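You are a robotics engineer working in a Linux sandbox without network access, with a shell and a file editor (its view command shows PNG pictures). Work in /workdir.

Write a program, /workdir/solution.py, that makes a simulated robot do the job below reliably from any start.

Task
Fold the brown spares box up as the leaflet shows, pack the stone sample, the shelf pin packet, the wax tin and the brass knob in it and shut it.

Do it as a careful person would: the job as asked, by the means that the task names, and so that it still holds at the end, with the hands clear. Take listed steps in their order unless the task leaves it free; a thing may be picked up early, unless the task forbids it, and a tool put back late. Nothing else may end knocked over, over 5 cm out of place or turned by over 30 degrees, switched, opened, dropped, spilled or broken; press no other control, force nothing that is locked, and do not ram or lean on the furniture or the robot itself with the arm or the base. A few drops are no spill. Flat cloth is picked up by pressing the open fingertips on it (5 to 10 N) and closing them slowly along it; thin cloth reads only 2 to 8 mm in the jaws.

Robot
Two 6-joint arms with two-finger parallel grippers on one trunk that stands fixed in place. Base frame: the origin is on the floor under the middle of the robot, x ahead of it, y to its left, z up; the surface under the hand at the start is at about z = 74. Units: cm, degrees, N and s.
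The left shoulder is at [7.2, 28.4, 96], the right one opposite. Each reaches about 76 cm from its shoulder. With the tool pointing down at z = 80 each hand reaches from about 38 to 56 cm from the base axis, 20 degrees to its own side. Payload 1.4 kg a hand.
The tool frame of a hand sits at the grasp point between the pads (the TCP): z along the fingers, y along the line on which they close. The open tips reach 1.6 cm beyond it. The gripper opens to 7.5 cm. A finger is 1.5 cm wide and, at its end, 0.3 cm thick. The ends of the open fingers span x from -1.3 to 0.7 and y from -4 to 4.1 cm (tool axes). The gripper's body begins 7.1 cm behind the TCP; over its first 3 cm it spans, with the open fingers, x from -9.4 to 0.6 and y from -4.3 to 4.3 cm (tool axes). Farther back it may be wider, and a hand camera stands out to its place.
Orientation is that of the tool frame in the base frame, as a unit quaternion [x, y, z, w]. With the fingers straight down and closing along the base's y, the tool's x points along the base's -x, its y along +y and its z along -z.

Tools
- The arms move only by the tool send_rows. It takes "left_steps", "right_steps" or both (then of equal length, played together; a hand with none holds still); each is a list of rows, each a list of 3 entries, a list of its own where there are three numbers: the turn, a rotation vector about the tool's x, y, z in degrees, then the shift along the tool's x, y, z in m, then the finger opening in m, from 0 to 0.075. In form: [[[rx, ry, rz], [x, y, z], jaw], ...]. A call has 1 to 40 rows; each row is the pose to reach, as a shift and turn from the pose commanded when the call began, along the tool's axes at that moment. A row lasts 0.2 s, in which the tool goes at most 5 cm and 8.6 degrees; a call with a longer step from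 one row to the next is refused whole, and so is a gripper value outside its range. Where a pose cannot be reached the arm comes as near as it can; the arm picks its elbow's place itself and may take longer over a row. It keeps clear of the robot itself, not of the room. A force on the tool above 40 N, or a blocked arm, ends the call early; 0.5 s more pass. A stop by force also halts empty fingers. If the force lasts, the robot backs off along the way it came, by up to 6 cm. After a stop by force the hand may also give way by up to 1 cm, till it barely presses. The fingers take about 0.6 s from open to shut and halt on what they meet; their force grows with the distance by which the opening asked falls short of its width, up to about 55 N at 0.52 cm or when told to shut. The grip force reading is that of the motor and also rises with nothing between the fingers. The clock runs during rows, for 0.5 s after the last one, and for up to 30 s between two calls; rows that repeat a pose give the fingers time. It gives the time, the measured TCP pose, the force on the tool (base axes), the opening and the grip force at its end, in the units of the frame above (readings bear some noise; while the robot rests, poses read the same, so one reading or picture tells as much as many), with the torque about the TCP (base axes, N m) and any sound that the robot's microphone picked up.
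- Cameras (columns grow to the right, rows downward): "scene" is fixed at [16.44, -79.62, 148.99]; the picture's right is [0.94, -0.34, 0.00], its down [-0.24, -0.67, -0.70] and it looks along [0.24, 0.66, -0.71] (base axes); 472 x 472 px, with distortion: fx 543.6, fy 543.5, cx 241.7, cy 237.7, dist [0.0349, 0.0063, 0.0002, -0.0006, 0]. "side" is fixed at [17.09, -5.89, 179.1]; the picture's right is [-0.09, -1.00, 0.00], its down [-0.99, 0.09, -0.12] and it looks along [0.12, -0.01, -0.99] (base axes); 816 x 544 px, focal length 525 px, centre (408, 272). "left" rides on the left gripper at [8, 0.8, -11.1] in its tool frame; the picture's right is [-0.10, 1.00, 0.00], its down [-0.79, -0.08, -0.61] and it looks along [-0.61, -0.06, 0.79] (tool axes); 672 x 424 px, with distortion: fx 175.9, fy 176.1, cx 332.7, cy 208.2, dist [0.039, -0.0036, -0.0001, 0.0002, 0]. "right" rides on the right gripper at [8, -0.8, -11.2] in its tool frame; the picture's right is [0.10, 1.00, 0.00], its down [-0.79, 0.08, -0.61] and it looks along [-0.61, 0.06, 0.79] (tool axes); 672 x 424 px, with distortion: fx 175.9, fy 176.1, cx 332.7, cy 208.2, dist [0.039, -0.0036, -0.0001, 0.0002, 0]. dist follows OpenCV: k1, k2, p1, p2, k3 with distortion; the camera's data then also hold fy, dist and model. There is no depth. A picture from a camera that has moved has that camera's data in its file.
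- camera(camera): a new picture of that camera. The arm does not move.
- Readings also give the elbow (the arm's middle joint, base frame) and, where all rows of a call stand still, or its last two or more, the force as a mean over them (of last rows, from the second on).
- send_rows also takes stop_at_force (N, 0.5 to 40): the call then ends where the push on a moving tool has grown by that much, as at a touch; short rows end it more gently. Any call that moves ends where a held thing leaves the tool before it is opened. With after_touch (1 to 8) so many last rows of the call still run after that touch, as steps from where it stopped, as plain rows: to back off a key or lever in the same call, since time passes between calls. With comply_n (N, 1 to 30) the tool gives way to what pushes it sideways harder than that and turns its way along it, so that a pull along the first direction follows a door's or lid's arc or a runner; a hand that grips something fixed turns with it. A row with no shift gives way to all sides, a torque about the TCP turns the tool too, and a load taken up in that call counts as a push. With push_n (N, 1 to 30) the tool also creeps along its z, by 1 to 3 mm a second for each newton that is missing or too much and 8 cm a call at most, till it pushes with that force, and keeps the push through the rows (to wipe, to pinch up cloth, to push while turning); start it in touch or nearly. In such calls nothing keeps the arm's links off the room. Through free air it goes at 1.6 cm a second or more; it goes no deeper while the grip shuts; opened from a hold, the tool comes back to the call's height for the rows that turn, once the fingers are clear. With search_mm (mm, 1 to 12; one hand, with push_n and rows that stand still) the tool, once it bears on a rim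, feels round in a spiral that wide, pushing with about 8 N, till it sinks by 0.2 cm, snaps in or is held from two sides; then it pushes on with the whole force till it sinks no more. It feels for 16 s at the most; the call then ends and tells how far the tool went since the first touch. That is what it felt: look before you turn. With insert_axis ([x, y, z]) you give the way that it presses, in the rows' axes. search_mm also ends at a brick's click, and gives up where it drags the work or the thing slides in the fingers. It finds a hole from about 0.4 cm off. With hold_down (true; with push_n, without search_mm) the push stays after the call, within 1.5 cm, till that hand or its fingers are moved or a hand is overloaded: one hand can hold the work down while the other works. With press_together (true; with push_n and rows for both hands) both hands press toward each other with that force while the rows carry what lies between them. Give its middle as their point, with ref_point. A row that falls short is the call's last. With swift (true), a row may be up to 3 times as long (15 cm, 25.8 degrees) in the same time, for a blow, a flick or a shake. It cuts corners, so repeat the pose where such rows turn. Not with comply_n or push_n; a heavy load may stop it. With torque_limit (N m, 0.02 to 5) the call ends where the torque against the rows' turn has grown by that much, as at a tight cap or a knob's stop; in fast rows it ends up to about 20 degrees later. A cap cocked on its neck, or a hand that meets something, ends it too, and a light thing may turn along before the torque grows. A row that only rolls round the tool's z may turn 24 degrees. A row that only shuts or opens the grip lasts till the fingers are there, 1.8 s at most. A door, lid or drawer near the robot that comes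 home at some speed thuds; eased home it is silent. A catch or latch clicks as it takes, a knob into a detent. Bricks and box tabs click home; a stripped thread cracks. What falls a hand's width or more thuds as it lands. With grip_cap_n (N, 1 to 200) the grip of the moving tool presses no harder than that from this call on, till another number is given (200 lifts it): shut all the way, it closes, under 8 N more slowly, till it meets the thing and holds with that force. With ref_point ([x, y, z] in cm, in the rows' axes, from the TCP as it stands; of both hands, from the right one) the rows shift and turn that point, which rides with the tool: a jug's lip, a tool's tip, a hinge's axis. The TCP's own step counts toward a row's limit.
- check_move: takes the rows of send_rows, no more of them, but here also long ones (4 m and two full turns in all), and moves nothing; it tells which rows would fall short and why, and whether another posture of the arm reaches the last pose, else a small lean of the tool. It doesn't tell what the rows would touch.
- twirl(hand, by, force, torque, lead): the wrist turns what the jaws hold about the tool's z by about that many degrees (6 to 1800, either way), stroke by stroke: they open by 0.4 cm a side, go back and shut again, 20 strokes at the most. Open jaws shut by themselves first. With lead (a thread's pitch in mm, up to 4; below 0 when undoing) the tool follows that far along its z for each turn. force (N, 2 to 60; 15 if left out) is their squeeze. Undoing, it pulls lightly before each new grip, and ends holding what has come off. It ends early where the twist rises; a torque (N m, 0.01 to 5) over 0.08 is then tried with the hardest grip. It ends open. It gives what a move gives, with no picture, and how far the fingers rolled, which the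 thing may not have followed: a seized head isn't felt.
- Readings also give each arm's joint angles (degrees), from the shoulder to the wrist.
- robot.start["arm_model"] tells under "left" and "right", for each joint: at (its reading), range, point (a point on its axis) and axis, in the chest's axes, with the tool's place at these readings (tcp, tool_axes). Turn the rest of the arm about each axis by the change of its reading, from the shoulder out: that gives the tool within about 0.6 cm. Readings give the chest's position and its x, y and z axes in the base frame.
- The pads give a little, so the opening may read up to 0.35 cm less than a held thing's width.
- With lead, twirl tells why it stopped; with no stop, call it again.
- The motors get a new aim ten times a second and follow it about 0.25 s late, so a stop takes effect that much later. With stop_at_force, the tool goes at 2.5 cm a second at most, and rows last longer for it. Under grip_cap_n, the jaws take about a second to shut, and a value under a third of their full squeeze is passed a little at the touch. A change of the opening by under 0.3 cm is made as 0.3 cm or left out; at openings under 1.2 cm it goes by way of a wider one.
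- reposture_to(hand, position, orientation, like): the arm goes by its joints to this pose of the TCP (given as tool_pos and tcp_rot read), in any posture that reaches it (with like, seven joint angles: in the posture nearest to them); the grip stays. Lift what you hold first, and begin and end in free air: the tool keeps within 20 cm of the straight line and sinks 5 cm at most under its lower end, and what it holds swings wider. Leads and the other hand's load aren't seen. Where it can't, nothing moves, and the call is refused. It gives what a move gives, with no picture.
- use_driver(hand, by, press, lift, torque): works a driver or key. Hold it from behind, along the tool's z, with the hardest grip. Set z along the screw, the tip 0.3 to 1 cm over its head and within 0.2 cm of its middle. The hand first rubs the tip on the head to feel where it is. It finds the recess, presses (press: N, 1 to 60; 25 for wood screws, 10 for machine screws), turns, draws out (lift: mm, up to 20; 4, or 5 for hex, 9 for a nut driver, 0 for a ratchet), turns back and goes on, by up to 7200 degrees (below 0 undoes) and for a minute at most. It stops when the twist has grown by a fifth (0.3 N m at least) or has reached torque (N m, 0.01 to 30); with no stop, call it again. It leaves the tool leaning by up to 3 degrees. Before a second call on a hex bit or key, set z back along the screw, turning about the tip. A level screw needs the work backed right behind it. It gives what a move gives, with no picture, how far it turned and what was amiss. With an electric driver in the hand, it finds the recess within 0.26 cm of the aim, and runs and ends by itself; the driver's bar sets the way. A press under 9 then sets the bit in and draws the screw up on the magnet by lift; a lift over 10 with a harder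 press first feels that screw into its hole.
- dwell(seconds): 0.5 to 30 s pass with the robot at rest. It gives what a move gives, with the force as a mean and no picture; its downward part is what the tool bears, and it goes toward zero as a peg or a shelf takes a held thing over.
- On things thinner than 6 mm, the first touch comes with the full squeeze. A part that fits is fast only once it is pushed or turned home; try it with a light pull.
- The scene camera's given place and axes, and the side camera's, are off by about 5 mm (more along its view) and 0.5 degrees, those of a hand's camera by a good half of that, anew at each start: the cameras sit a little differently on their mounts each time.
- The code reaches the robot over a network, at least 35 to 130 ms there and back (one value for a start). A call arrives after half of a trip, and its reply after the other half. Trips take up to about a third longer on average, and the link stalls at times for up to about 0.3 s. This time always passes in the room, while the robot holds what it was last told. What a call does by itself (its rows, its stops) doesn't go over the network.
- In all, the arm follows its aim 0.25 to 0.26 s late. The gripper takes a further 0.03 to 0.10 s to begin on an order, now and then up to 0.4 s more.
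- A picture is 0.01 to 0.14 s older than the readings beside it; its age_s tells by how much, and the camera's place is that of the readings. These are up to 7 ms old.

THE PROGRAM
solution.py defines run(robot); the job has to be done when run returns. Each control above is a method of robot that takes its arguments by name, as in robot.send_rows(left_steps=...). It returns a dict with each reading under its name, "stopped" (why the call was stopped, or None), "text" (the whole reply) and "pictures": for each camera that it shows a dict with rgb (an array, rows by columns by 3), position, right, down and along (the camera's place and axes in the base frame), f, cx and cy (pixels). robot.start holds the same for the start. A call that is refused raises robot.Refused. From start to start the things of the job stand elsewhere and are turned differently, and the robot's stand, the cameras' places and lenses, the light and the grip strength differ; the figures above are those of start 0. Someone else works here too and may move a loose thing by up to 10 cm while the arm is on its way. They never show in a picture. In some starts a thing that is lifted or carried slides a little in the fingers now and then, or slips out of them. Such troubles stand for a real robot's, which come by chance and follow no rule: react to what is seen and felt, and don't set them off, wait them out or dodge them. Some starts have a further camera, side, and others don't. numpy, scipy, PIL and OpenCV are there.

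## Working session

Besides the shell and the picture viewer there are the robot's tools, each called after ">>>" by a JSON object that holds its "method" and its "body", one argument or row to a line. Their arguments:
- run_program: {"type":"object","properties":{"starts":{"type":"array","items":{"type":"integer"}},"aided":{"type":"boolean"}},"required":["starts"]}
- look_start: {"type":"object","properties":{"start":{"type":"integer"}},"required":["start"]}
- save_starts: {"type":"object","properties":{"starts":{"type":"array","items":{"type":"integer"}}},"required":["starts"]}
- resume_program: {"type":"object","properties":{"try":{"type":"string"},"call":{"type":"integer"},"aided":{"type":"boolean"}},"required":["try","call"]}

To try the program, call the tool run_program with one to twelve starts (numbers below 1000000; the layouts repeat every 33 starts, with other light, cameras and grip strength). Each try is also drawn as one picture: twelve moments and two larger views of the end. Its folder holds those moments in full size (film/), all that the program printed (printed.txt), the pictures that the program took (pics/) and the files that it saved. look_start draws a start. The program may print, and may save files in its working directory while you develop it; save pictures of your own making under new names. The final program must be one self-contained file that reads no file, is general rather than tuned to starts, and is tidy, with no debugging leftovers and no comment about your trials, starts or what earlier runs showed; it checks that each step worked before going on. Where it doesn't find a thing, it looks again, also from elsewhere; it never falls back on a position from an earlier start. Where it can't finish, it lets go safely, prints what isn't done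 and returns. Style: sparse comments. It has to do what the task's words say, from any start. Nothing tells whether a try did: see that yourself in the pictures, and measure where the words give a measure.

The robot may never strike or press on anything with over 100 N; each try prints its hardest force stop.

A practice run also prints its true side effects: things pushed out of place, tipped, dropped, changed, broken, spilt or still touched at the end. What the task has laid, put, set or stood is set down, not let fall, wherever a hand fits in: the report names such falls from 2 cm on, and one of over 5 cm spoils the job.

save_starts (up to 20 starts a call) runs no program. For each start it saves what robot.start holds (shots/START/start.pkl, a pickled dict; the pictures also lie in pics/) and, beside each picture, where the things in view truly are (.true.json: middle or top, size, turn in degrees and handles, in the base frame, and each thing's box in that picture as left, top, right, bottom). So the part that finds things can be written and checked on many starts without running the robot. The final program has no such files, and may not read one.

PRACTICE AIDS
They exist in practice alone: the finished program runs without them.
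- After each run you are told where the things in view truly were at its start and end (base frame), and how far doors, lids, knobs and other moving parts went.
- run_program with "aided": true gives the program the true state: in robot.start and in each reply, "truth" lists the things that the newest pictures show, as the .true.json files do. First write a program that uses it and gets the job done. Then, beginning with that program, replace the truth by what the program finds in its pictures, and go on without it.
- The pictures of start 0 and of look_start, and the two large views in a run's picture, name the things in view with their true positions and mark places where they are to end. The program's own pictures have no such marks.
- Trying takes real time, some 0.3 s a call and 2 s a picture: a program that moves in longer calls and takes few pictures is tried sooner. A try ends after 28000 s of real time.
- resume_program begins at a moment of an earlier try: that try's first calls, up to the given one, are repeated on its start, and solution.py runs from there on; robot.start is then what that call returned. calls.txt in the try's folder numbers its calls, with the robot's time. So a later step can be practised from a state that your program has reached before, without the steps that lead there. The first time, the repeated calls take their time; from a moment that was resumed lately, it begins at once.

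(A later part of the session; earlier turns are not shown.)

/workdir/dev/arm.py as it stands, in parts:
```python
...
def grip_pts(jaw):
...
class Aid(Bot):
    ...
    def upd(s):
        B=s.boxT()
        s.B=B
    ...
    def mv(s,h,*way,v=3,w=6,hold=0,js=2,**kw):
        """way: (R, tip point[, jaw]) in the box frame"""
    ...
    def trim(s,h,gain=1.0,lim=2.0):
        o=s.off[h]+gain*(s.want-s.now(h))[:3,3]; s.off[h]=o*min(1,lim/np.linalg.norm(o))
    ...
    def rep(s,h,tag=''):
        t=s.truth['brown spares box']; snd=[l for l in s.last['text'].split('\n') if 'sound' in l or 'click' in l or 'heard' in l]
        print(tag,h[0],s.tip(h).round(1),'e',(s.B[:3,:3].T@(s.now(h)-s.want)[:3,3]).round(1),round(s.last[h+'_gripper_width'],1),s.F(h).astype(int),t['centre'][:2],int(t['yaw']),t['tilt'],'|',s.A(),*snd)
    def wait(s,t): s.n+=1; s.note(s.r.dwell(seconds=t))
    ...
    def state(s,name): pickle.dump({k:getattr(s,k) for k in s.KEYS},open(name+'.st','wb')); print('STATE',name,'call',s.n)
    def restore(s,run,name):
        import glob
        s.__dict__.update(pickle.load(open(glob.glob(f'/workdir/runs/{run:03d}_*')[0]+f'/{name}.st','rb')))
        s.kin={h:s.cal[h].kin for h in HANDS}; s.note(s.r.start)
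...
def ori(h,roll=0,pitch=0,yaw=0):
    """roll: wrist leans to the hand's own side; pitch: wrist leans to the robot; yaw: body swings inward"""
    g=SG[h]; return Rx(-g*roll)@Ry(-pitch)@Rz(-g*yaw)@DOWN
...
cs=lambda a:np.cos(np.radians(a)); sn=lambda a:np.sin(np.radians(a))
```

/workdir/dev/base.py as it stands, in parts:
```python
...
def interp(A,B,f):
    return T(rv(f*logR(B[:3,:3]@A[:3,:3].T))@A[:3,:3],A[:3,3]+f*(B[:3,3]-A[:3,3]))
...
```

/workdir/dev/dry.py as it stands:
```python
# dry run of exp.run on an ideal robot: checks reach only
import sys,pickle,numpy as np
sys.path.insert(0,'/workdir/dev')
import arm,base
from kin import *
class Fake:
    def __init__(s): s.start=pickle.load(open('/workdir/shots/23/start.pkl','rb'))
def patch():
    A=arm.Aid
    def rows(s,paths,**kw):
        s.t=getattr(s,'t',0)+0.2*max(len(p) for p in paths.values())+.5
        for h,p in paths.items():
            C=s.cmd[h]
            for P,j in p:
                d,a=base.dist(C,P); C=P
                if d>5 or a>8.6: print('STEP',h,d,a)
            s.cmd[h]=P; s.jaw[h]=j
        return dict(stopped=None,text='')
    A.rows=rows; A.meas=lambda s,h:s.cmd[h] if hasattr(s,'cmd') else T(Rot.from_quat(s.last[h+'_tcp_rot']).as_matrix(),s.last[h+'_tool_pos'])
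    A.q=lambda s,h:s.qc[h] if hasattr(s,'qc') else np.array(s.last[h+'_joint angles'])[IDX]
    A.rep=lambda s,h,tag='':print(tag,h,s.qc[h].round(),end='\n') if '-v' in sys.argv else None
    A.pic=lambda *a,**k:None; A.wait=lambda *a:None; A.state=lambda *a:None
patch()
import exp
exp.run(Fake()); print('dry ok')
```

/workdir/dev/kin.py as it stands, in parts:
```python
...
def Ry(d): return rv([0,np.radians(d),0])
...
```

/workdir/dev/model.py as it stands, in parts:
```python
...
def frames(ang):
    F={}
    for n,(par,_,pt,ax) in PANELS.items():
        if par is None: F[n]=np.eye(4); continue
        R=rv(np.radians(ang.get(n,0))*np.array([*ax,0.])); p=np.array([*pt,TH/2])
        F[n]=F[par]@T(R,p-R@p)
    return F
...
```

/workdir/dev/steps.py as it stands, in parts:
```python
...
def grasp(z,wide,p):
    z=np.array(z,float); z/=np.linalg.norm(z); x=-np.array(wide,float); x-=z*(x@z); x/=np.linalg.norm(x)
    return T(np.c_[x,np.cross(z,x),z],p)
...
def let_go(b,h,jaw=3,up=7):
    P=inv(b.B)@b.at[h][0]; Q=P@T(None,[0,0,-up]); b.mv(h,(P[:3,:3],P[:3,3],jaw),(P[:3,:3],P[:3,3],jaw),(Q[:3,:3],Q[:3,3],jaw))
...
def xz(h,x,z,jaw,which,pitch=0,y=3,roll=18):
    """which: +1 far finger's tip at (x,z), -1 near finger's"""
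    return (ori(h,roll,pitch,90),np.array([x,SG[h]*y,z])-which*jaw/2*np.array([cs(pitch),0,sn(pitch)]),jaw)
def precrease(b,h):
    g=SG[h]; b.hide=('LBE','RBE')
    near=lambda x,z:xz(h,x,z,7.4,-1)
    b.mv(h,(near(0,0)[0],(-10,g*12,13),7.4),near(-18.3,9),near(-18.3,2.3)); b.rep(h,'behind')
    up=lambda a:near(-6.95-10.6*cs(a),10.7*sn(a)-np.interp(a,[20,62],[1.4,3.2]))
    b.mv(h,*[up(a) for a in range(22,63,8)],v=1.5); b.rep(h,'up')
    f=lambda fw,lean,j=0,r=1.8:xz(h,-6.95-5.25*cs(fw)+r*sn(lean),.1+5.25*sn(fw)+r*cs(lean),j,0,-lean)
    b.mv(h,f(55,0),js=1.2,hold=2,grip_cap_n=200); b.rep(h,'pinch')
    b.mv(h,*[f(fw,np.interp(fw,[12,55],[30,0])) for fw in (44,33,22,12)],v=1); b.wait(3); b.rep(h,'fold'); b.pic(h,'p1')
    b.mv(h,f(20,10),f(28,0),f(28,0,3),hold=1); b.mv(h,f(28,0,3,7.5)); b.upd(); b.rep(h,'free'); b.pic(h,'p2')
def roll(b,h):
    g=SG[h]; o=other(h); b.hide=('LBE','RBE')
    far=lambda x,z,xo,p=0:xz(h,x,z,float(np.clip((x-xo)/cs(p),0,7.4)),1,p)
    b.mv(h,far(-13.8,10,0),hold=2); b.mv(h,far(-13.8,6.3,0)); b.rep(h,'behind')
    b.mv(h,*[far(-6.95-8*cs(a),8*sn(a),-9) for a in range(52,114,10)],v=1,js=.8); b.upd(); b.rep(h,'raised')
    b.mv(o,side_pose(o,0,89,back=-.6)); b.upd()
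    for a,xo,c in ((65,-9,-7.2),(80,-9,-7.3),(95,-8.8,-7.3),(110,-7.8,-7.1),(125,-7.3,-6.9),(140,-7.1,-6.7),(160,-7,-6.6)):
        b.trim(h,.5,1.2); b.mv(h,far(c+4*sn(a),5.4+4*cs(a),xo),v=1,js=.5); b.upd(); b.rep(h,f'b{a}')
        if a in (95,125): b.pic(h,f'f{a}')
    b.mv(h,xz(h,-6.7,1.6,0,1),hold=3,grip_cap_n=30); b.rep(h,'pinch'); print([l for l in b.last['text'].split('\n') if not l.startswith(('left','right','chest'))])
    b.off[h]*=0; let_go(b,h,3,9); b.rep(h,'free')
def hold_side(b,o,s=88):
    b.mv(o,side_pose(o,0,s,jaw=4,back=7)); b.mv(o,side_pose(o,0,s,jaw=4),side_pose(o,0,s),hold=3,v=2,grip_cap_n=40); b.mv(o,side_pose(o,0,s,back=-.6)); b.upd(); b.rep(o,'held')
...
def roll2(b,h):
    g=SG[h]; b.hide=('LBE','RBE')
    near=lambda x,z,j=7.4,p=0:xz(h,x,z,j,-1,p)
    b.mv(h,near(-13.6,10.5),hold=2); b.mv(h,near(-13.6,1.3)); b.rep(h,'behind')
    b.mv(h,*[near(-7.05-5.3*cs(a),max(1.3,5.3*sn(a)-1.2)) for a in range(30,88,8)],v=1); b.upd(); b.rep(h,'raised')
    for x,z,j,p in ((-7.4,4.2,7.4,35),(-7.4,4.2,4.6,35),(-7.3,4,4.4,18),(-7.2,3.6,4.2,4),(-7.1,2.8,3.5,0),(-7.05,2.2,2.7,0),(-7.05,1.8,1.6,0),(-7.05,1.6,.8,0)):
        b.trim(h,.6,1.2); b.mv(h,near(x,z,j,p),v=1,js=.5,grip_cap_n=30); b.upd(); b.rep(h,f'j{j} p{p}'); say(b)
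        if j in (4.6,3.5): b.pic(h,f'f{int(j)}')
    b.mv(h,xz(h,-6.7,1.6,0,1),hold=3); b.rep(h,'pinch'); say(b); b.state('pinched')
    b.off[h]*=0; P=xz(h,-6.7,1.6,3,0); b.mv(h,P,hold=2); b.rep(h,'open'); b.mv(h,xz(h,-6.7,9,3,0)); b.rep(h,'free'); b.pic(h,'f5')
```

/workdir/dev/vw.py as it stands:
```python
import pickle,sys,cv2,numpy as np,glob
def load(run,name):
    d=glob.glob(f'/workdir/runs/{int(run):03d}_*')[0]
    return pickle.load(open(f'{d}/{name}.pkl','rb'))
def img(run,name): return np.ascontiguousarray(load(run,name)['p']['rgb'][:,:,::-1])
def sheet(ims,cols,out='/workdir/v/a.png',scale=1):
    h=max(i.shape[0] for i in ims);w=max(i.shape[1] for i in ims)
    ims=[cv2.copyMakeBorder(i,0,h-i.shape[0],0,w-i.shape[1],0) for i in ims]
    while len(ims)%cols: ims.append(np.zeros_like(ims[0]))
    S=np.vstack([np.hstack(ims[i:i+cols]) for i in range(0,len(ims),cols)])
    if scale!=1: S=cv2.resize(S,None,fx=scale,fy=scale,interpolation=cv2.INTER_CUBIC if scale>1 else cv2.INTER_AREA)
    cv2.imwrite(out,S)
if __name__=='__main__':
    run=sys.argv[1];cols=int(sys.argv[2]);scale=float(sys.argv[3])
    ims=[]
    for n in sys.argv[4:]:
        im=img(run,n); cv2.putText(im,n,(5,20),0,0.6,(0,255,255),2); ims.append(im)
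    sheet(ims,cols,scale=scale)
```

>>> {"method": "resume_program", "body": {
  "try": "024_start23",
  "call": 112,
  "aided": true
}}

```text
start 23: the program ran to its end; ended at 302 s after 24 calls; force stops 0; side effects: none; picture: runs/026_start23/film.png
truly, at the start (base frame, cm): brown spares box middle [39.1, 3.3, 74.1], turned -87.0 degrees; stone sample middle [30.2, 27.3, 74.9], turned 141.0 degrees; brown spares box inside top [39.2, 3.3, 74.2], turned -87.0 degrees; shelf pin packet middle [42.7, 30.9, 74.9], turned -20.0 degrees; wax tin middle [51.6, -18.9, 74.9], turned -76.0 degrees; brass knob middle [42.5, -22.5, 75.0], turned 91.0 degrees; brown spares box left side middle [38.5, 16.0, 74.1], turned to 0.0 degrees (shut 90.0, open 0.0); brown spares box left front ear middle [28.9, 15.5, 74.1], turned to -0.0 degrees (shut 90.0, open 0.0); brown spares box left back ear middle [48.0, 16.4, 74.1], turned to 0.0 degrees (shut 90.0, open 0.0); brown spares box front wall middle [29.5, 2.9, 74.1], turned to -0.0 degrees (shut 90.0, open 0.0); brown spares box wall top middle [26.7, 2.7, 74.1], turned to -0.0 degrees (shut 90.0, open 0.0); brown spares box back wall middle [48.7, 3.7, 74.1], turned to -0.0 degrees (shut 90.0, open 0.0); brown spares box inner wall middle [23.9, 2.6, 74.1], turned to -0.0 degrees (shut 90.0, open 0.0); brown spares box left lid wing middle [57.7, 15.9, 74.1], turned to 0.0 degrees (shut 90.0, open 0.0); brown spares box lid middle [57.9, 4.1, 74.1], turned to 0.0 degrees (shut 90.0, open 0.0); brown spares box right side middle [39.7, -9.4, 74.1], turned to 0.0 degrees (shut 90.0, open 0.0)
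truly, at the end (base frame, cm): brown spares box middle [40.9, 2.9, 74.1], turned -97.0 degrees; stone sample middle [30.2, 27.3, 74.9], turned 141.0 degrees; brown spares box inside top [41.0, 2.9, 74.2], turned -97.0 degrees; shelf pin packet middle [42.7, 30.9, 74.9], turned -20.0 degrees; wax tin middle [51.6, -18.9, 74.9], turned -76.0 degrees; brass knob middle [42.5, -22.5, 75.0], turned 91.0 degrees; brown spares box inner wall middle [32.8, 3.9, 80.0], turned to 71.5 degrees (shut 90.0, open 0.0); brown spares box wall top middle [30.7, 4.1, 78.4], turned to 24.8 degrees (shut 90.0, open 0.0); brown spares box right side middle [39.7, -7.2, 76.7], turned to 87.2 degrees (shut 90.0, open 0.0); brown spares box left front ear middle [34.9, 11.0, 76.8], turned to 86.2 degrees (shut 90.0, open 0.0); brown spares box front wall middle [32.4, 3.9, 76.1], turned to 51.3 degrees (shut 90.0, open 0.0); brown spares box right front ear middle [33.2, -3.5, 76.8], turned to 86.7 degrees (shut 90.0, open 0.0); brown spares box right back ear middle [47.0, -5.3, 76.8], turned to 83.9 degrees (shut 90.0, open 0.0); brown spares box left side middle [42.1, 13.1, 76.7], turned to 87.8 degrees (shut 90.0, open 0.0); brown spares box left back ear middle [48.7, 9.5, 76.8], turned to 84.3 degrees (shut 90.0, open 0.0); brown spares box back wall middle [50.4, 1.8, 74.1], turned to -0.0 degrees (shut 90.0, open 0.0)
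truly, parts that move: brown spares box left side turns from 90 (shut) to 0 (open) degrees: 0 at the start, 0 to 88 on the way, 87.8 at the end; brown spares box left front ear turns from 90 (shut) to 0 (open) degrees: -0 at the start, -0 to 90.4 on the way, 86.2 at the end; brown spares box left back ear turns from 90 (shut) to 0 (open) degrees: 0 at the start, 0 to 84.4 on the way, 84.3 at the end; brown spares box front wall turns from 90 (shut) to 0 (open) degrees: -0 at the start, -0 to 90.5 on the way, 51.3 at the end; brown spares box wall top turns from 90 (shut) to 0 (open) degrees: -0 at the start, -1.8 to 52.9 on the way, 24.8 at the end; brown spares box back wall turns from 90 (shut) to 0 (open) degrees: -0 at the start, -0.1 to 0.5 on the way, -0 at the end; brown spares box inner wall turns from 90 (shut) to 0 (open) degrees: -0 at the start, -0 to 127.6 on the way, 71.5 at the end; brown spares box left lid wing turns from 90 (shut) to 0 (open) degrees: 0 at the start, 0 to 0 on the way, 0 at the end
held r [  0.1 -10.    2.3] e [-0.1  0.1  0.3] 0.1 [-3 -3 10] [40.3, 2.7] -95 0 | LS:86 LFE:86 LBE:84 FW:28 WT:9 IW:68 RS:88 RFE:87 RBE:84
behind l [-10.    3.1   1.2] e [-0.1  0.1 -0.1] 7.4 [-1  0  2] [40.4, 2.8] -95 0 | LS:88 LFE:86 FW:28 WT:9 IW:68 RS:88 RFE:87
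NEAR left [-6.47  3.    3.09] 2.4
NEAR left [-5.84  3.    3.48] 2.4
NEAR left [-5.16  3.    3.78] 2.3
NEAR left [-4.45  3.    3.98] 2.4
NEAR left [-3.72  3.    4.09] 2.3
raised l [-4.7  2.9  4.1] e [-0.9  0.1  0. ] 7.4 [-5  1  1] [40.4, 2.8] -95 0 | LS:86 LFE:88 FW:73 WT:9 IW:68 RS:88 RFE:88
j7.4 p35 l [-5.   3.4  5.6] e [-0.5  0.4 -0.7] 7.4 [ 0 -1 -2] [40.5, 2.8] -95 0 | LS:86 LFE:88 FW:71 WT:9 IW:68 RS:88 RFE:88
[]
j4.6 p35 l [-6.2  3.2  5.2] e [-0.4  0.3 -0.4] 5.6 [-2  1  1] [40.8, 2.8] -96 1 | LS:86 LFE:86 FW:62 IW:99 RS:89 RFE:88
[]
j4.4 p18 l [-5.3  2.9  4.8] e [-0.1 -0.1  0.1] 5.2 [-3  0  0] [40.8, 2.8] -96 2 | LS:86 LFE:88 FW:75 IW:108 RS:90 RFE:89
[]
NEAR left [-4.11  2.65  4.25] 2.5
STOP stopped in row 3 (left hand): the held thing left the tool; the commanded pose is now the measured one
j4.2 p4 l [-4.7  2.9  4.1] e [ 0.4 -0.1  0.4] 4.4 [-5  2  1] [40.8, 2.8] -96 0 | LS:86 LFE:90 FW:90 WT:9 IW:104 RS:88 RFE:90
[]
NEAR left [-4.34  2.68  3.65] 2.2
NEAR left [-4.58  2.72  3.06] 2.2
j3.5 p0 l [-5.1  2.7  3.2] e [ 0.3 -0.2  0.4] 3.5 [-4  2  2] [40.8, 2.8] -97 0 | LS:86 LFE:90 FW:90 WT:13 IW:118 RS:88 RFE:90
[]
j2.7 p0 l [-5.6  2.7  2.4] e [ 0.2 -0.3  0.2] 2.6 [-1  0  6] [40.9, 2.8] -97 0 | LS:87 LFE:90 FW:90 WT:20 IW:128 RS:88 RFE:90
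[]
STOP stopped in row 3 (left hand): the held thing left the tool; the commanded pose is now the measured one
j1.6 p0 l [-6.1  2.7  1.8] e [ 0.1 -0.3  0. ] 1.5 [ 2 -1  3] [40.9, 2.8] -97 0 | LS:88 LFE:90 FW:90 WT:38 IW:128 RS:88 RFE:90
[]
j0.8 p0 l [-6.5  2.8  1.6] e [ 0.3 -0.3  0. ] 0.9 [ 2 -1  4] [41.0, 2.7] -97 0 | LS:88 LFE:90 FW:90 WT:49 IW:127 RS:88 RFE:90
[]
pinch l [-6.5  2.8  1.6] e [ 0.2 -0.2  0. ] 0.6 [-3  1  1] [41.0, 2.7] -97 0 | LS:88 LFE:90 FW:90 WT:53 IW:126 RS:88 RFE:90
[]
STATE pinched call 132
open l [-6.3  2.7  1.5] e [ 0.4 -0.3 -0.1] 3.0 [ 4 -1 -1] [40.9, 2.8] -97 0 | LS:88 LFE:90 FW:89 WT:38 IW:118 RS:88 RFE:90
free l [-6.4  2.8  8.9] e [ 0.3 -0.2 -0.1] 3.0 [ 1  0 -2] [40.9, 2.9] -97 0 | LS:88 LFE:86 FW:51 WT:25 IW:72 RS:87 RFE:87
end r [  0.  -10.3   9.6] e [0.2 0.2 0.6] 4.0 [ 0  1 -1] [40.9, 2.9] -97 0 | LS:88 LFE:86 FW:51 WT:25 IW:72 RS:87 RFE:87
STATE rolled call 136
```

```bash
cd /workdir
python3 - <<'E'
s=open('/workdir/dev/steps.py').read()
s=s.replace("""v=1); b.upd(); b.rep(h,'raised')
    for x,z,j,p in ((-7.4,4.2,7.4,35),""","""v=1); b.upd(); b.rep(h,'raised')
    for x,z,j,p in ((-7.3,4.4,7.4,35),(-7.3,4.4,7.4,35),""")
s=s.replace("b.trim(h,.6,1.2); b.mv(h,near(x,z,j,p)","b.trim(h,.8,1.6); b.mv(h,near(x,z,j,p)")
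open('/workdir/dev/steps.py','w').write(s)
E
cat > dev/exp.py <<'E'
from steps import *
def run(robot):
    b=Aid(robot); b.restore(20,'rolled'); b.upd()
    b.mv('left',(ori('left',18,0,90),(-9,6,11),7.4))
    hold_side(b,'right'); roll2(b,'left'); let_go(b,'right',4); b.rep('right','end'); b.state('rolled')
E
python3 dev/dry.py | tail -1
```

```text
dry ok
```

>>> {"method": "resume_program", "body": {
  "try": "020_start23",
  "call": 119,
  "aided": true
}}

```text
start 23: the program ran to its end; ended at 302 s after 24 calls; force stops 0; side effects: none; picture: runs/027_start23/film.png
truly, at the start (base frame, cm): brown spares box middle [39.1, 3.3, 74.1], turned -87.0 degrees; stone sample middle [30.2, 27.3, 74.9], turned 141.0 degrees; brown spares box inside top [39.2, 3.3, 74.2], turned -87.0 degrees; shelf pin packet middle [42.7, 30.9, 74.9], turned -20.0 degrees; wax tin middle [51.6, -18.9, 74.9], turned -76.0 degrees; brass knob middle [42.5, -22.5, 75.0], turned 91.0 degrees; brown spares box left side middle [38.5, 16.0, 74.1], turned to 0.0 degrees (shut 90.0, open 0.0); brown spares box left front ear middle [28.9, 15.5, 74.1], turned to -0.0 degrees (shut 90.0, open 0.0); brown spares box left back ear middle [48.0, 16.4, 74.1], turned to 0.0 degrees (shut 90.0, open 0.0); brown spares box front wall middle [29.5, 2.9, 74.1], turned to -0.0 degrees (shut 90.0, open 0.0); brown spares box wall top middle [26.7, 2.7, 74.1], turned to -0.0 degrees (shut 90.0, open 0.0); brown spares box back wall middle [48.7, 3.7, 74.1], turned to -0.0 degrees (shut 90.0, open 0.0); brown spares box inner wall middle [23.9, 2.6, 74.1], turned to -0.0 degrees (shut 90.0, open 0.0); brown spares box left lid wing middle [57.7, 15.9, 74.1], turned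 to 0.0 degrees (shut 90.0, open 0.0); brown spares box lid middle [57.9, 4.1, 74.1], turned to 0.0 degrees (shut 90.0, open 0.0); brown spares box right side middle [39.7, -9.4, 74.1], turned to 0.0 degrees (shut 90.0, open 0.0)
truly, at the end (base frame, cm): brown spares box middle [40.7, 3.0, 74.1], turned -92.0 degrees; stone sample middle [30.2, 27.3, 74.9], turned 141.0 degrees; brown spares box inside top [40.8, 3.0, 74.2], turned -92.0 degrees; shelf pin packet middle [42.7, 30.9, 74.9], turned -20.0 degrees; wax tin middle [51.6, -18.9, 74.9], turned -76.0 degrees; brass knob middle [42.5, -22.5, 75.0], turned 91.0 degrees; brown spares box wall top middle [33.9, 3.3, 79.4], turned to 73.6 degrees (shut 90.0, open 0.0); brown spares box right side middle [40.3, -7.2, 76.7], turned to 88.5 degrees (shut 90.0, open 0.0); brown spares box inner wall middle [34.2, 3.2, 76.9], turned to 105.2 degrees (shut 90.0, open 0.0); brown spares box left front ear middle [34.2, 10.5, 76.7], turned to 89.6 degrees (shut 90.0, open 0.0); brown spares box front wall middle [33.7, 3.3, 76.7], turned to 89.6 degrees (shut 90.0, open 0.0); brown spares box right front ear middle [33.7, -4.0, 76.8], turned to 89.8 degrees (shut 90.0, open 0.0); brown spares box right back ear middle [47.5, -4.7, 76.7], turned to 82.7 degrees (shut 90.0, open 0.0); brown spares box left side middle [41.1, 13.2, 76.7], turned to 88.6 degrees (shut 90.0, open 0.0); brown spares box left back ear middle [48.0, 10.1, 76.7], turned to 82.7 degrees (shut 90.0, open 0.0); brown spares box back wall middle [50.3, 2.7, 74.1], turned to -0.0 degrees (shut 90.0, open 0.0)
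truly, parts that move: brown spares box left side turns from 90 (shut) to 0 (open) degrees: 0 at the start, 0 to 91.6 on the way, 88.6 at the end; brown spares box left front ear turns from 90 (shut) to 0 (open) degrees: -0 at the start, -0 to 109 on the way, 89.6 at the end; brown spares box left back ear turns from 90 (shut) to 0 (open) degrees: 0 at the start, 0 to 83 on the way, 82.7 at the end; brown spares box front wall turns from 90 (shut) to 0 (open) degrees: -0 at the start, -0.1 to 90.6 on the way, 89.6 at the end; brown spares box wall top turns from 90 (shut) to 0 (open) degrees: -0 at the start, -0 to 152.5 on the way, 73.6 at the end; brown spares box back wall turns from 90 (shut) to 0 (open) degrees: -0 at the start, -0.1 to 1 on the way, -0 at the end; brown spares box inner wall turns from 90 (shut) to 0 (open) degrees: -0 at the start, -0 to 106.5 on the way, 105.2 at the end; brown spares box left lid wing turns from 90 (shut) to 0 (open) degrees: 0 at the start, 0 to 0 on the way, 0 at the end
held r [  0.1 -10.1   2.4] e [-0.   0.2  0.4] 0.1 [ 3 -1 12] [40.4, 2.9] -91 0 | LS:80 LFE:82 LBE:83 FW:23 WT:86 RS:88 RFE:82 RBE:83
behind l [-10.1   3.3   1.2] e [-0.2  0.3 -0.1] 7.4 [-1 -1  1] [40.4, 2.9] -91 0 | LS:80 LFE:82 FW:23 WT:86 RS:87 RFE:82
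NEAR left [-6.47  3.    3.09] 2.5
NEAR left [-5.84  3.    3.48] 2.5
NEAR left [-5.16  3.    3.78] 2.4
NEAR left [-4.45  3.    3.98] 2.5
NEAR left [-3.72  3.    4.09] 2.4
raised l [-4.8  3.1  4.1] e [-1.   0.1 -0. ] 7.5 [-6  2  1] [40.5, 2.9] -91 0 | LS:79 LFE:90 FW:71 WT:82 RS:87 RFE:88
j7.4 p35 l [-4.8  3.4  5.6] e [-0.5  0.4 -0.9] 7.5 [ 0 -1 -2] [40.5, 2.9] -91 0 | LS:79 LFE:92 FW:73 WT:80 RS:87 RFE:88
[]
j7.4 p35 l [-3.8  3.1  6.7] e [0.5 0.1 0.2] 7.5 [-2  2 -2] [40.5, 2.9] -91 4 | LS:80 LFE:109 FW:87 WT:75 RS:91 RFE:90
[]
j4.6 p35 l [-5.3  2.8  5.7] e [ 0.4 -0.   0.2] 4.6 [-1  1  0] [40.7, 3.0] -92 1 | LS:83 LFE:100 FW:86 WT:76 RS:88 RFE:89
[]
j4.4 p18 l [-4.7  2.7  5.2] e [ 0.6 -0.3  0.5] 4.3 [-3  2  1] [40.8, 3.0] -92 1 | LS:89 LFE:104 FW:90 WT:86 IW:3 RS:89 RFE:90
[]
NEAR left [-5.08  2.77  3.74] 2.5
j4.2 p4 l [-4.8  2.7  4. ] e [ 0.3 -0.3  0.2] 4.3 [-2  2  2] [40.8, 3.0] -92 1 | LS:90 LFE:92 FW:90 WT:98 IW:13 RS:90 RFE:90
[]
j3.5 p0 l [-5.2  2.8  2.9] e [ 0.2 -0.2  0.1] 3.5 [-1 -1  3] [40.8, 3.0] -92 1 | LS:90 LFE:91 FW:90 WT:102 IW:30 RS:90 RFE:90
[]
j2.7 p0 l [-5.7  2.7  2.2] e [ 0.  -0.3 -0. ] 2.8 [1 0 4] [40.8, 3.0] -92 1 | LS:90 LFE:90 FW:90 WT:103 IW:45 RS:90 RFE:90
[]
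STOP stopped in row 3 (left hand): the held thing left the tool; the commanded pose is now the measured one
j1.6 p0 l [-6.2  2.8  1.8] e [ 0.  -0.2 -0. ] 1.6 [ 3 -1  0] [40.8, 3.0] -92 1 | LS:89 LFE:90 FW:89 WT:92 IW:73 RS:89 RFE:90
[]
j0.8 p0 l [-6.4  2.9  1.6] e [ 0.2 -0.1 -0. ] 1.1 [ 2 -1  3] [40.7, 3.0] -92 0 | LS:89 LFE:90 FW:89 WT:79 IW:93 RS:88 RFE:90
[]
pinch l [-6.6  2.9  1.6] e [ 0.1 -0.1 -0. ] 0.6 [ 2 -3  2] [40.7, 3.0] -92 0 | LS:89 LFE:90 FW:90 WT:74 IW:106 RS:88 RFE:90
[]
STATE pinched call 139
open l [-6.9  2.9  1.6] e [-0.2 -0.1  0. ] 3.0 [-2  2  1] [40.7, 3.0] -92 1 | LS:89 LFE:90 FW:90 WT:74 IW:105 RS:88 RFE:90
free l [-6.6  2.8  9. ] e [ 0.1 -0.2 -0. ] 3.0 [ 0  0 -2] [40.7, 3.0] -92 1 | LS:89 LFE:90 FW:90 WT:74 IW:105 RS:88 RFE:90
end r [  0.1 -10.3   9.5] e [0.1 0.3 0.5] 4.0 [ 0  1 -1] [40.7, 3.0] -92 0 | LS:89 LFE:90 FW:90 WT:74 IW:105 RS:88 RFE:90
STATE rolled call 143
```

```bash
cd /workdir && tail -22 runs/027_start23/calls.txt | cut -c1-260; ls runs/027_start23; python3 dev/vw.py 27 2 1 f4 f3 f5
```

```text
122 277.0 s send_rows
123 277.8 s send_rows
124 278.9 s send_rows
125 280.3 s send_rows
126 282.7 s send_rows
127 284.5 s send_rows
128 285.3 s send_rows
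129 287.1 s send_rows
130 287.2 s camera
131 288.4 s send_rows
132 289.6 s send_rows
133 291.0 s send_rows
134 291.1 s camera
135 292.1 s send_rows
136 294.4 s send_rows
137 295.2 s send_rows
138 296.2 s send_rows
139 297.5 s send_rows
140 298.9 s send_rows
141 300.1 s send_rows
142 300.1 s camera
143 302.1 s send_rows
calls.txt
f3.pkl
f4.pkl
f5.pkl
film
film.png
pics
pinched.st
printed.txt
rolled.st
solution.py
```

View /workdir/v/a.png

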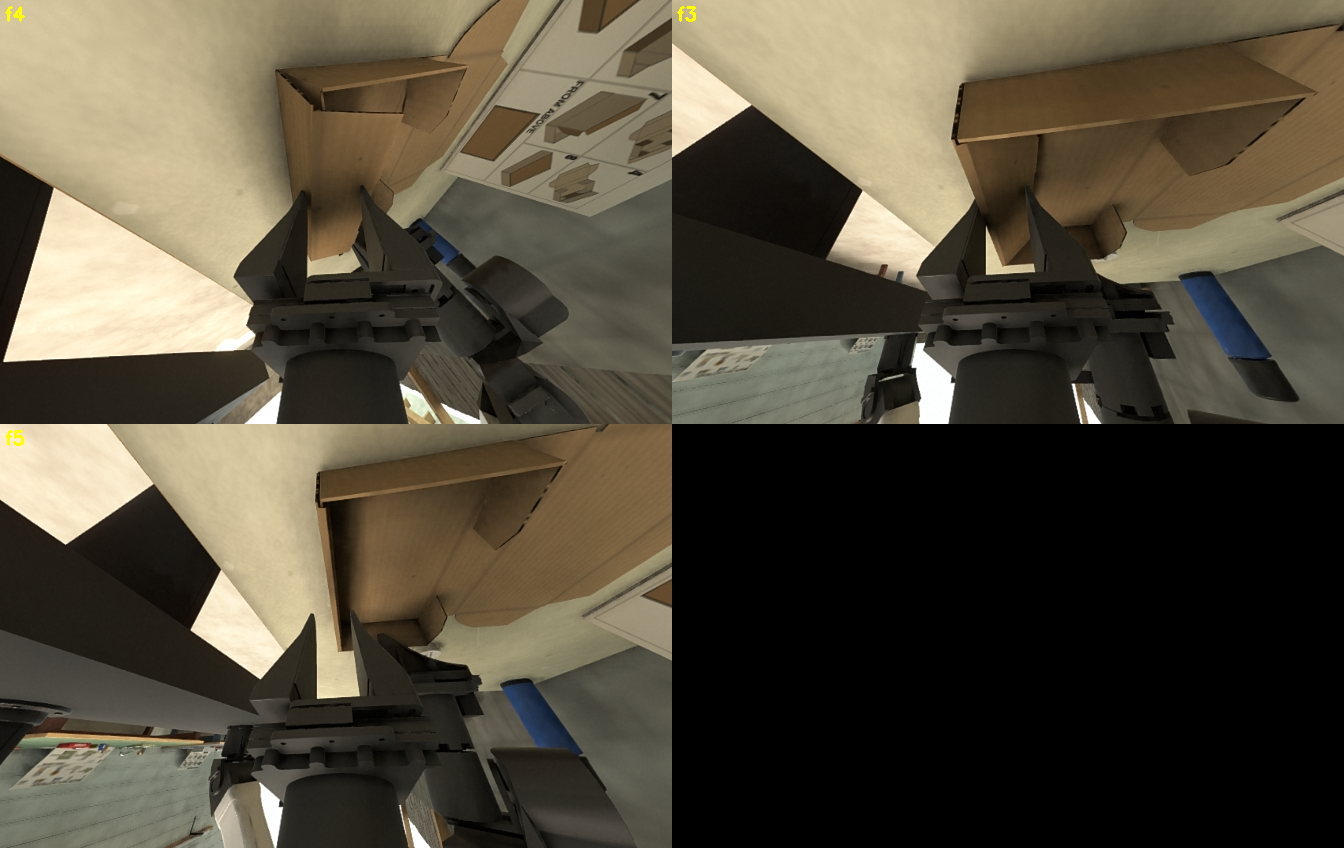

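```bash
cd /workdir
cat > dev/t6.py <<'E'
from steps import *
import itertools
st=pickle.load(open('/workdir/shots/23/start.pkl','rb'))
K={h:Kin(st['arm_model'][h],np.array(st['chest position'])) for h in HANDS}
print(K['left'].rng.T)
def feas(h,Ps,seeds=None):
    k=K[h]; best=None
    for q0 in seeds or [[20,45,95,a,b,c] for a in (-40,40) for b in (35,90) for c in (-90,0,90)]:
        q,e=k.ik(Ps[0]@inv(TIP),q0,80)
        if e>.05: continue
        Q=[q]
        for P in Ps[1:]:
            q,e=k.ik(P@inv(TIP),q)
            if e>.05: break
            Q.append(q)
        Q=np.array(Q); m=np.minimum(Q-k.rng[:,0],k.rng[:,1]-Q).min()
        if best is None or (len(Q),m)>(len(best[0]),best[1]): best=(Q,m)
    return best
if __name__=='__main__':
  A=np.arange(0,156,5)
  for what in ('flap','wL'):
    for wide,t,psi,cx in itertools.product((1,-1),(-20,0,20),(0,20,40),(31,)):
        B=T(Rz(psi),[cx,0,74])
        G=grasp((sn(t),-cs(t),0),(wide,0,0),(28,6.8,.08) if what=='flap' else (19,12.2,.08))
        Ps=[B@frames({'back':48,what:a})[what]@G for a in A]
        r=feas('left',Ps)
        zmin=min((grip_pts(0)[0]@P[:3,:3].T+P[:3,3])[:,2].min() for P in Ps[:26])-74
        print(what,wide,t,psi,cx,'-' if r is None else (A[len(r[0])-1],r[0][0].round(),r[0][min(25,len(r[0])-1)].round()),round(zmin,1))
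E
cd dev && python3 t6.py | sed 's/array//g; s/np.int64//g; s/\.,/,/g'
```

```text
[[-148.  -88.    2.  -88.    2. -118.]
 [ 173.  118.  175.   88.  178.  118.]]
flap 1 -20 0 31 - 10.1
flap 1 -20 20 31 ((105), ([ -1,  40,  92,  28,  16, -26.]), ([ 14,  25, 157, -81,  53, -71.])) 10.1
flap 1 -20 40 31 ((95), ([ -9,  18, 134, -20,  22,   4.]), ([ 22,  11, 172, -81,  79, -57.])) 10.1
flap 1 0 0 31 ((135), ([  6,  56,  92, -58,   6,  42.]), ([  8,  51, 125, -86,   8, -83.])) 6.1
flap 1 0 20 31 ((75), ([ -3,  43, 123, -76,  17,  42.]), ([  2,  34, 144, -88,  22, -33.])) 6.1
flap 1 0 40 31 - 6.1
flap 1 20 0 31 - 2.0
flap 1 20 20 31 - 2.0
flap 1 20 40 31 - 2.0
flap -1 -20 0 31 - 8.3
flap -1 -20 20 31 - 8.3
flap -1 -20 40 31 - 8.3
flap -1 0 0 31 - 5.7
flap -1 0 20 31 - 5.7
flap -1 0 40 31 - 5.7
flap -1 20 0 31 - 2.7
flap -1 20 20 31 - 2.7
flap -1 20 40 31 - 2.7
wL 1 -20 0 31 - 4.3
wL 1 -20 20 31 ((125), ([ -6,  39, 111,  28,  15, -44.]), ([ 37,  50,  66,  83, 126,  84.])) 4.3
wL 1 -20 40 31 ((125), ([-13,  23, 154, -38,  20,  -3.]), ([ 35,  45,  76,  88, 118, 103.])) 4.3
wL 1 0 0 31 - 0.3
wL 1 0 20 31 - 0.3
wL 1 0 40 31 - 0.3
wL 1 20 0 31 - -2.8
wL 1 20 20 31 - -2.8
wL 1 20 40 31 - -2.8
wL -1 -20 0 31 ((10), ([-1, 69, 72, 83, 21, 88.]), ([ -1,  53,  95,  50,  22, 115.])) 1.6
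wL -1 -20 20 31 - 1.6
wL -1 -20 40 31 - 1.6
wL -1 0 0 31 - -0.8
wL -1 0 20 31 - -0.8
wL -1 0 40 31 - -0.8
wL -1 20 0 31 - -3.1
wL -1 20 20 31 - -3.1
wL -1 20 40 31 - -3.1
```

```bash
cd /workdir/dev && cat > t7.py <<'E'
from t6 import *
A=np.arange(0,156,5)
for bw,lid in ((48,0),(52,18),(52,35)):
    for t,psi,cx in itertools.product((-25,-40,-55),(0,15,30),(31,35)):
        B=T(Rz(psi),[cx,0,74])
        G=grasp((sn(t),-cs(t),0),(1,0,0),(20,12.4,.08))
        Ps=[B@frames({'back':bw,'lid':lid,'wL':a})['wL']@G for a in A]
        r=feas('left',Ps,[[10,45,95,30,35,-40]])
        print(bw+lid,t,psi,cx,'-' if r is None else f"{A[len(r[0])-1]} {r[0][0].astype(int)} {r[0][min(25,len(r[0])-1)].astype(int)}")
E
python3 t7.py
```

```text
[[-148.  -88.    2.  -88.    2. -118.]
 [ 173.  118.  175.   88.  178.  118.]]
48 -25 0 31 -
48 -25 0 35 -
48 -25 15 31 125 [ -3  48  88  58  19 -62] [ 35  53  57  85 122  76]
48 -25 15 35 120 [ -2  56  73  65  19 -61] [ 32  56  48  83 121  68]
48 -25 30 31 125 [ -9  28 124  15  18 -34] [ 33  47  67  87 118  90]
48 -25 30 35 120 [ -8  34 115  17  18 -31] [ 30  50  60  85 119  82]
48 -40 0 31 -
48 -40 0 35 -
48 -40 15 31 120 [  0  54  72  77  31 -67] [ 29  53  54  86 108  67]
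48 -40 15 35 110 [  0  65  49  87  31 -67] [ 25  54  49  81 105  55]
48 -40 30 31 125 [ -5  34 107  46  28 -49] [ 26  47  65  87 105  84]
48 -40 30 35 115 [ -4  41  95  51  28 -48] [ 23  48  61  82 105  73]
48 -55 0 31 -
48 -55 0 35 -
48 -55 15 31 -
48 -55 15 35 -
48 -55 30 31 120 [  0  40  91  65  39 -55] [20 46 67 84 92 74]
48 -55 30 35 110 [  0  49  76  71  39 -55] [17 51 58 84 91 63]
70 -25 0 31 135 [  4  44  84  62  23 -80] [ 46  36  86  56 139  74]
70 -25 0 35 135 [  3  54  67  70  23 -81] [ 42  41  78  55 139  69]
70 -25 15 31 130 [  0  25 117  25  23 -55] [ 45  39  82  73 137  96]
70 -25 15 35 130 [  0  32 106  29  23 -55] [ 42  45  72  74 138  90]
70 -25 30 31 125 [ -4   8 145  -7  28 -30] [ 45  41  80  87 131 114]
70 -25 30 35 120 [ -3  15 136  -6  28 -29] [ 41  42  77  80 134 104]
70 -40 0 31 140 [  8  45  76  68  37 -76] [ 40  38  78  63 125  71]
70 -40 0 35 135 [  7  55  56  78  37 -77] [ 37  45  66  66 125  67]
70 -40 15 31 135 [  4  26 106  42  37 -59] [ 39  37  80  72 123  87]
70 -40 15 35 130 [  3  34  93  47  37 -60] [ 36  44  68  74 124  83]
70 -40 30 31 130 [  1   9 131  19  39 -40] [ 39  35  84  79 120 104]
70 -40 30 35 125 [  1  17 121  22  39 -40] [ 35  42  72  82 121 100]
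70 -55 0 31 135 [ 13  47  66  75  51 -73] [ 35  43  67  72 111  67]
70 -55 0 35 -
70 -55 15 31 140 [  9  30  94  55  50 -59] [ 33  37  77  73 109  81]
70 -55 15 35 130 [  8  39  80  61  50 -60] [ 30  46  62  78 110  78]
70 -55 30 31 140 [  7  14 118  38  51 -43] [ 32  32  86  74 107  95]
70 -55 30 35 135 [  6  22 107  41  51 -44] [ 29  39  74  78 107  92]
87 -25 0 31 140 [  4  28 109  35  25 -79] [ 53  30 103  45 152  87]
87 -25 0 35 140 [  4  35  96  41  25 -80] [ 49  33  99  37 152  77]
87 -25 15 31 120 [  1  11 137   1  29 -53] [ 54  34  98  66 150 110]
87 -25 15 35 125 [  1  18 127   4  29 -53] [ 49  42  84  72 150 110]
87 -25 30 31 105 [  2  -4 159 -23  39 -31] [ 58  29 107  67 149 116]
87 -25 30 35 110 [  2   4 150 -22  38 -32] [ 52  36  95  70 149 114]
87 -40 0 31 150 [ 10  25 105  40  40 -74] [ 48  27 101  46 137  80]
87 -40 0 35 150 [  9  33  92  46  40 -75] [ 44  31  94  43 136  73]
87 -40 15 31 135 [  8   9 128  19  44 -55] [ 48  30  95  64 136 102]
87 -40 15 35 140 [  7  17 117  22  43 -56] [ 44  35  88  63 137  96]
87 -40 30 31 115 [  9  -6 147   3  52 -36] [ 50  27 100  69 134 112]
87 -40 30 35 120 [  8   2 138   4  51 -37] [ 45  35  88  73 134 112]
87 -55 0 31 155 [ 16  25  99  46  55 -70] [ 41  26  96  50 121  74]
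87 -55 0 35 155 [ 14  33  86  52  55 -71] [ 38  32  87  51 121  70]
87 -55 15 31 145 [ 15  12 118  32  58 -54] [ 42  26  96  59 122  92]
87 -55 15 35 150 [ 13  19 107  36  58 -55] [ 38  32  88  60 122  87]
87 -55 30 31 130 [ 16  -1 134  21  64 -36] [ 43  26  97  69 120 111]
87 -55 30 35 135 [ 14   6 125  23  63 -38] [ 39  31  88  69 121 106]
```

```bash
cd /workdir && python3 - <<'E'
s=open('/workdir/dev/steps.py').read()
s=s.replace("return (ori(h,roll,pitch,90),np.array([x,SG[h]*y,z])","return (Ry(-pitch)@ori(h,roll,0,90),np.array([x,SG[h]*y,z])")
a=s.index("def precrease"); e=s.index("def roll(b,h)")
s=s[:a]+'''def precrease(b,h):
    g=SG[h]; b.hide=('LBE','RBE')
    near=lambda x,z,j=7.4:xz(h,x,z,j,-1)
    b.mv(h,(near(0,0)[0],(-10,g*12,13),7.4),near(-18.3,9),near(-18.3,2.3)); b.rep(h,'behind')
    up=lambda a:near(-6.95-10.6*cs(a),10.7*sn(a)-np.interp(a,[20,62],[1.4,3.0]))
    b.mv(h,*[up(a) for a in range(22,95,8)],v=1.5); b.rep(h,'up')
    f=lambda fw,lean,j=0,r=2.3,D=5.25:xz(h,-6.95-D*cs(fw)+r*sn(lean),.1+D*sn(fw)+r*cs(lean),j,0,-lean)
    b.mv(h,near(-6.6,7.65,0),js=1.0,hold=2,grip_cap_n=200); b.rep(h,'pinch')
    for fw,lean in ((100,15),(100,30),(80,35),(55,40),(30,45),(6,50)):
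        b.mv(h,f(fw,lean,D=4.8),v=1); b.rep(h,f'{fw} {lean}')
    b.wait(3); b.rep(h,'fold'); b.pic(h,'p1')
    b.mv(h,f(15,25),f(25,10),f(25,10,3),hold=1); b.mv(h,f(25,10,3,7.5)); b.upd(); b.rep(h,'free'); b.pic(h,'p2')
'''+s[e:]
open('/workdir/dev/steps.py','w').write(s)
E
cat > dev/exp.py <<'E'
from steps import *
def run(robot):
    b=Aid(robot); b.restore(24,'front'); b.upd()
    precrease(b,'left'); b.state('pre'); roll2(b,'left'); let_go(b,'right',4); b.rep('right','end'); b.state('rolled')
E
python3 dev/dry.py -v | grep -v '^\['
```

```text
behind left [ 49.  21. 130.  19.  79. -42.]
up left [ 36.  31.  99.  43.  76. -55.]
pinch left [ 39.  25. 109.  38.  77. -51.]
100 15 left [ 34.  38.  89.  58.  68. -56.]
100 30 left [ 31.  55.  66.  80.  61. -61.]
80 35 left [ 31.  57.  65.  84.  58. -62.]
55 40 left [ 31.  59.  65.  86.  56. -63.]
UNREACH left [-9.06  3.    4.68] [ 31.2   62.29  63.95  87.    54.3  -64.07] 0.29793252114405316
```

```bash
cd /workdir && sed -i 's/(80,35),(55,40),(30,45),(6,50)/(80,32),(55,36),(30,40),(4,42)/' dev/steps.py && python3 dev/dry.py -v | grep -v '^\[' | head -24
```

```text
behind left [ 49.  21. 130.  19.  79. -42.]
up left [ 36.  31.  99.  43.  76. -55.]
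pinch left [ 39.  25. 109.  38.  77. -51.]
100 15 left [ 34.  38.  89.  58.  68. -56.]
100 30 left [ 31.  55.  66.  80.  61. -61.]
80 32 left [ 31.  53.  70.  79.  59. -61.]
55 36 left [ 32.  54.  72.  80.  57. -61.]
30 40 left [ 32.  58.  72.  80.  55. -62.]
4 42 left [ 32.  61.  72.  79.  54. -63.]
fold left [ 32.  61.  72.  79.  54. -63.]
free left [ 40.  24. 105.  50.  71. -50.]
behind left [ 43.  29. 121.  22.  78. -48.]
raised left [ 37.  33. 105.  35.  76. -54.]
j7.4 p35 left [ 49.  17. 137.  -8. 103. -53.]
j7.4 p35 left [ 50.  18. 138.  -9. 103. -52.]
j4.6 p35 left [ 51.  18. 140. -12. 104. -51.]
j4.4 p18 left [ 44.  21. 126.  11.  90. -50.]
j4.2 p4 left [ 39.  29. 112.  27.  79. -52.]
j3.5 p0 left [ 38.  32. 109.  31.  77. -53.]
j2.7 p0 left [ 38.  33. 110.  29.  77. -52.]
j1.6 p0 left [ 39.  32. 112.  27.  77. -52.]
j0.8 p0 left [ 39.  32. 114.  26.  77. -51.]
pinch left [ 39.  32. 114.  26.  77. -51.]
open left [ 40.  32. 114.  26.  77. -51.]
```

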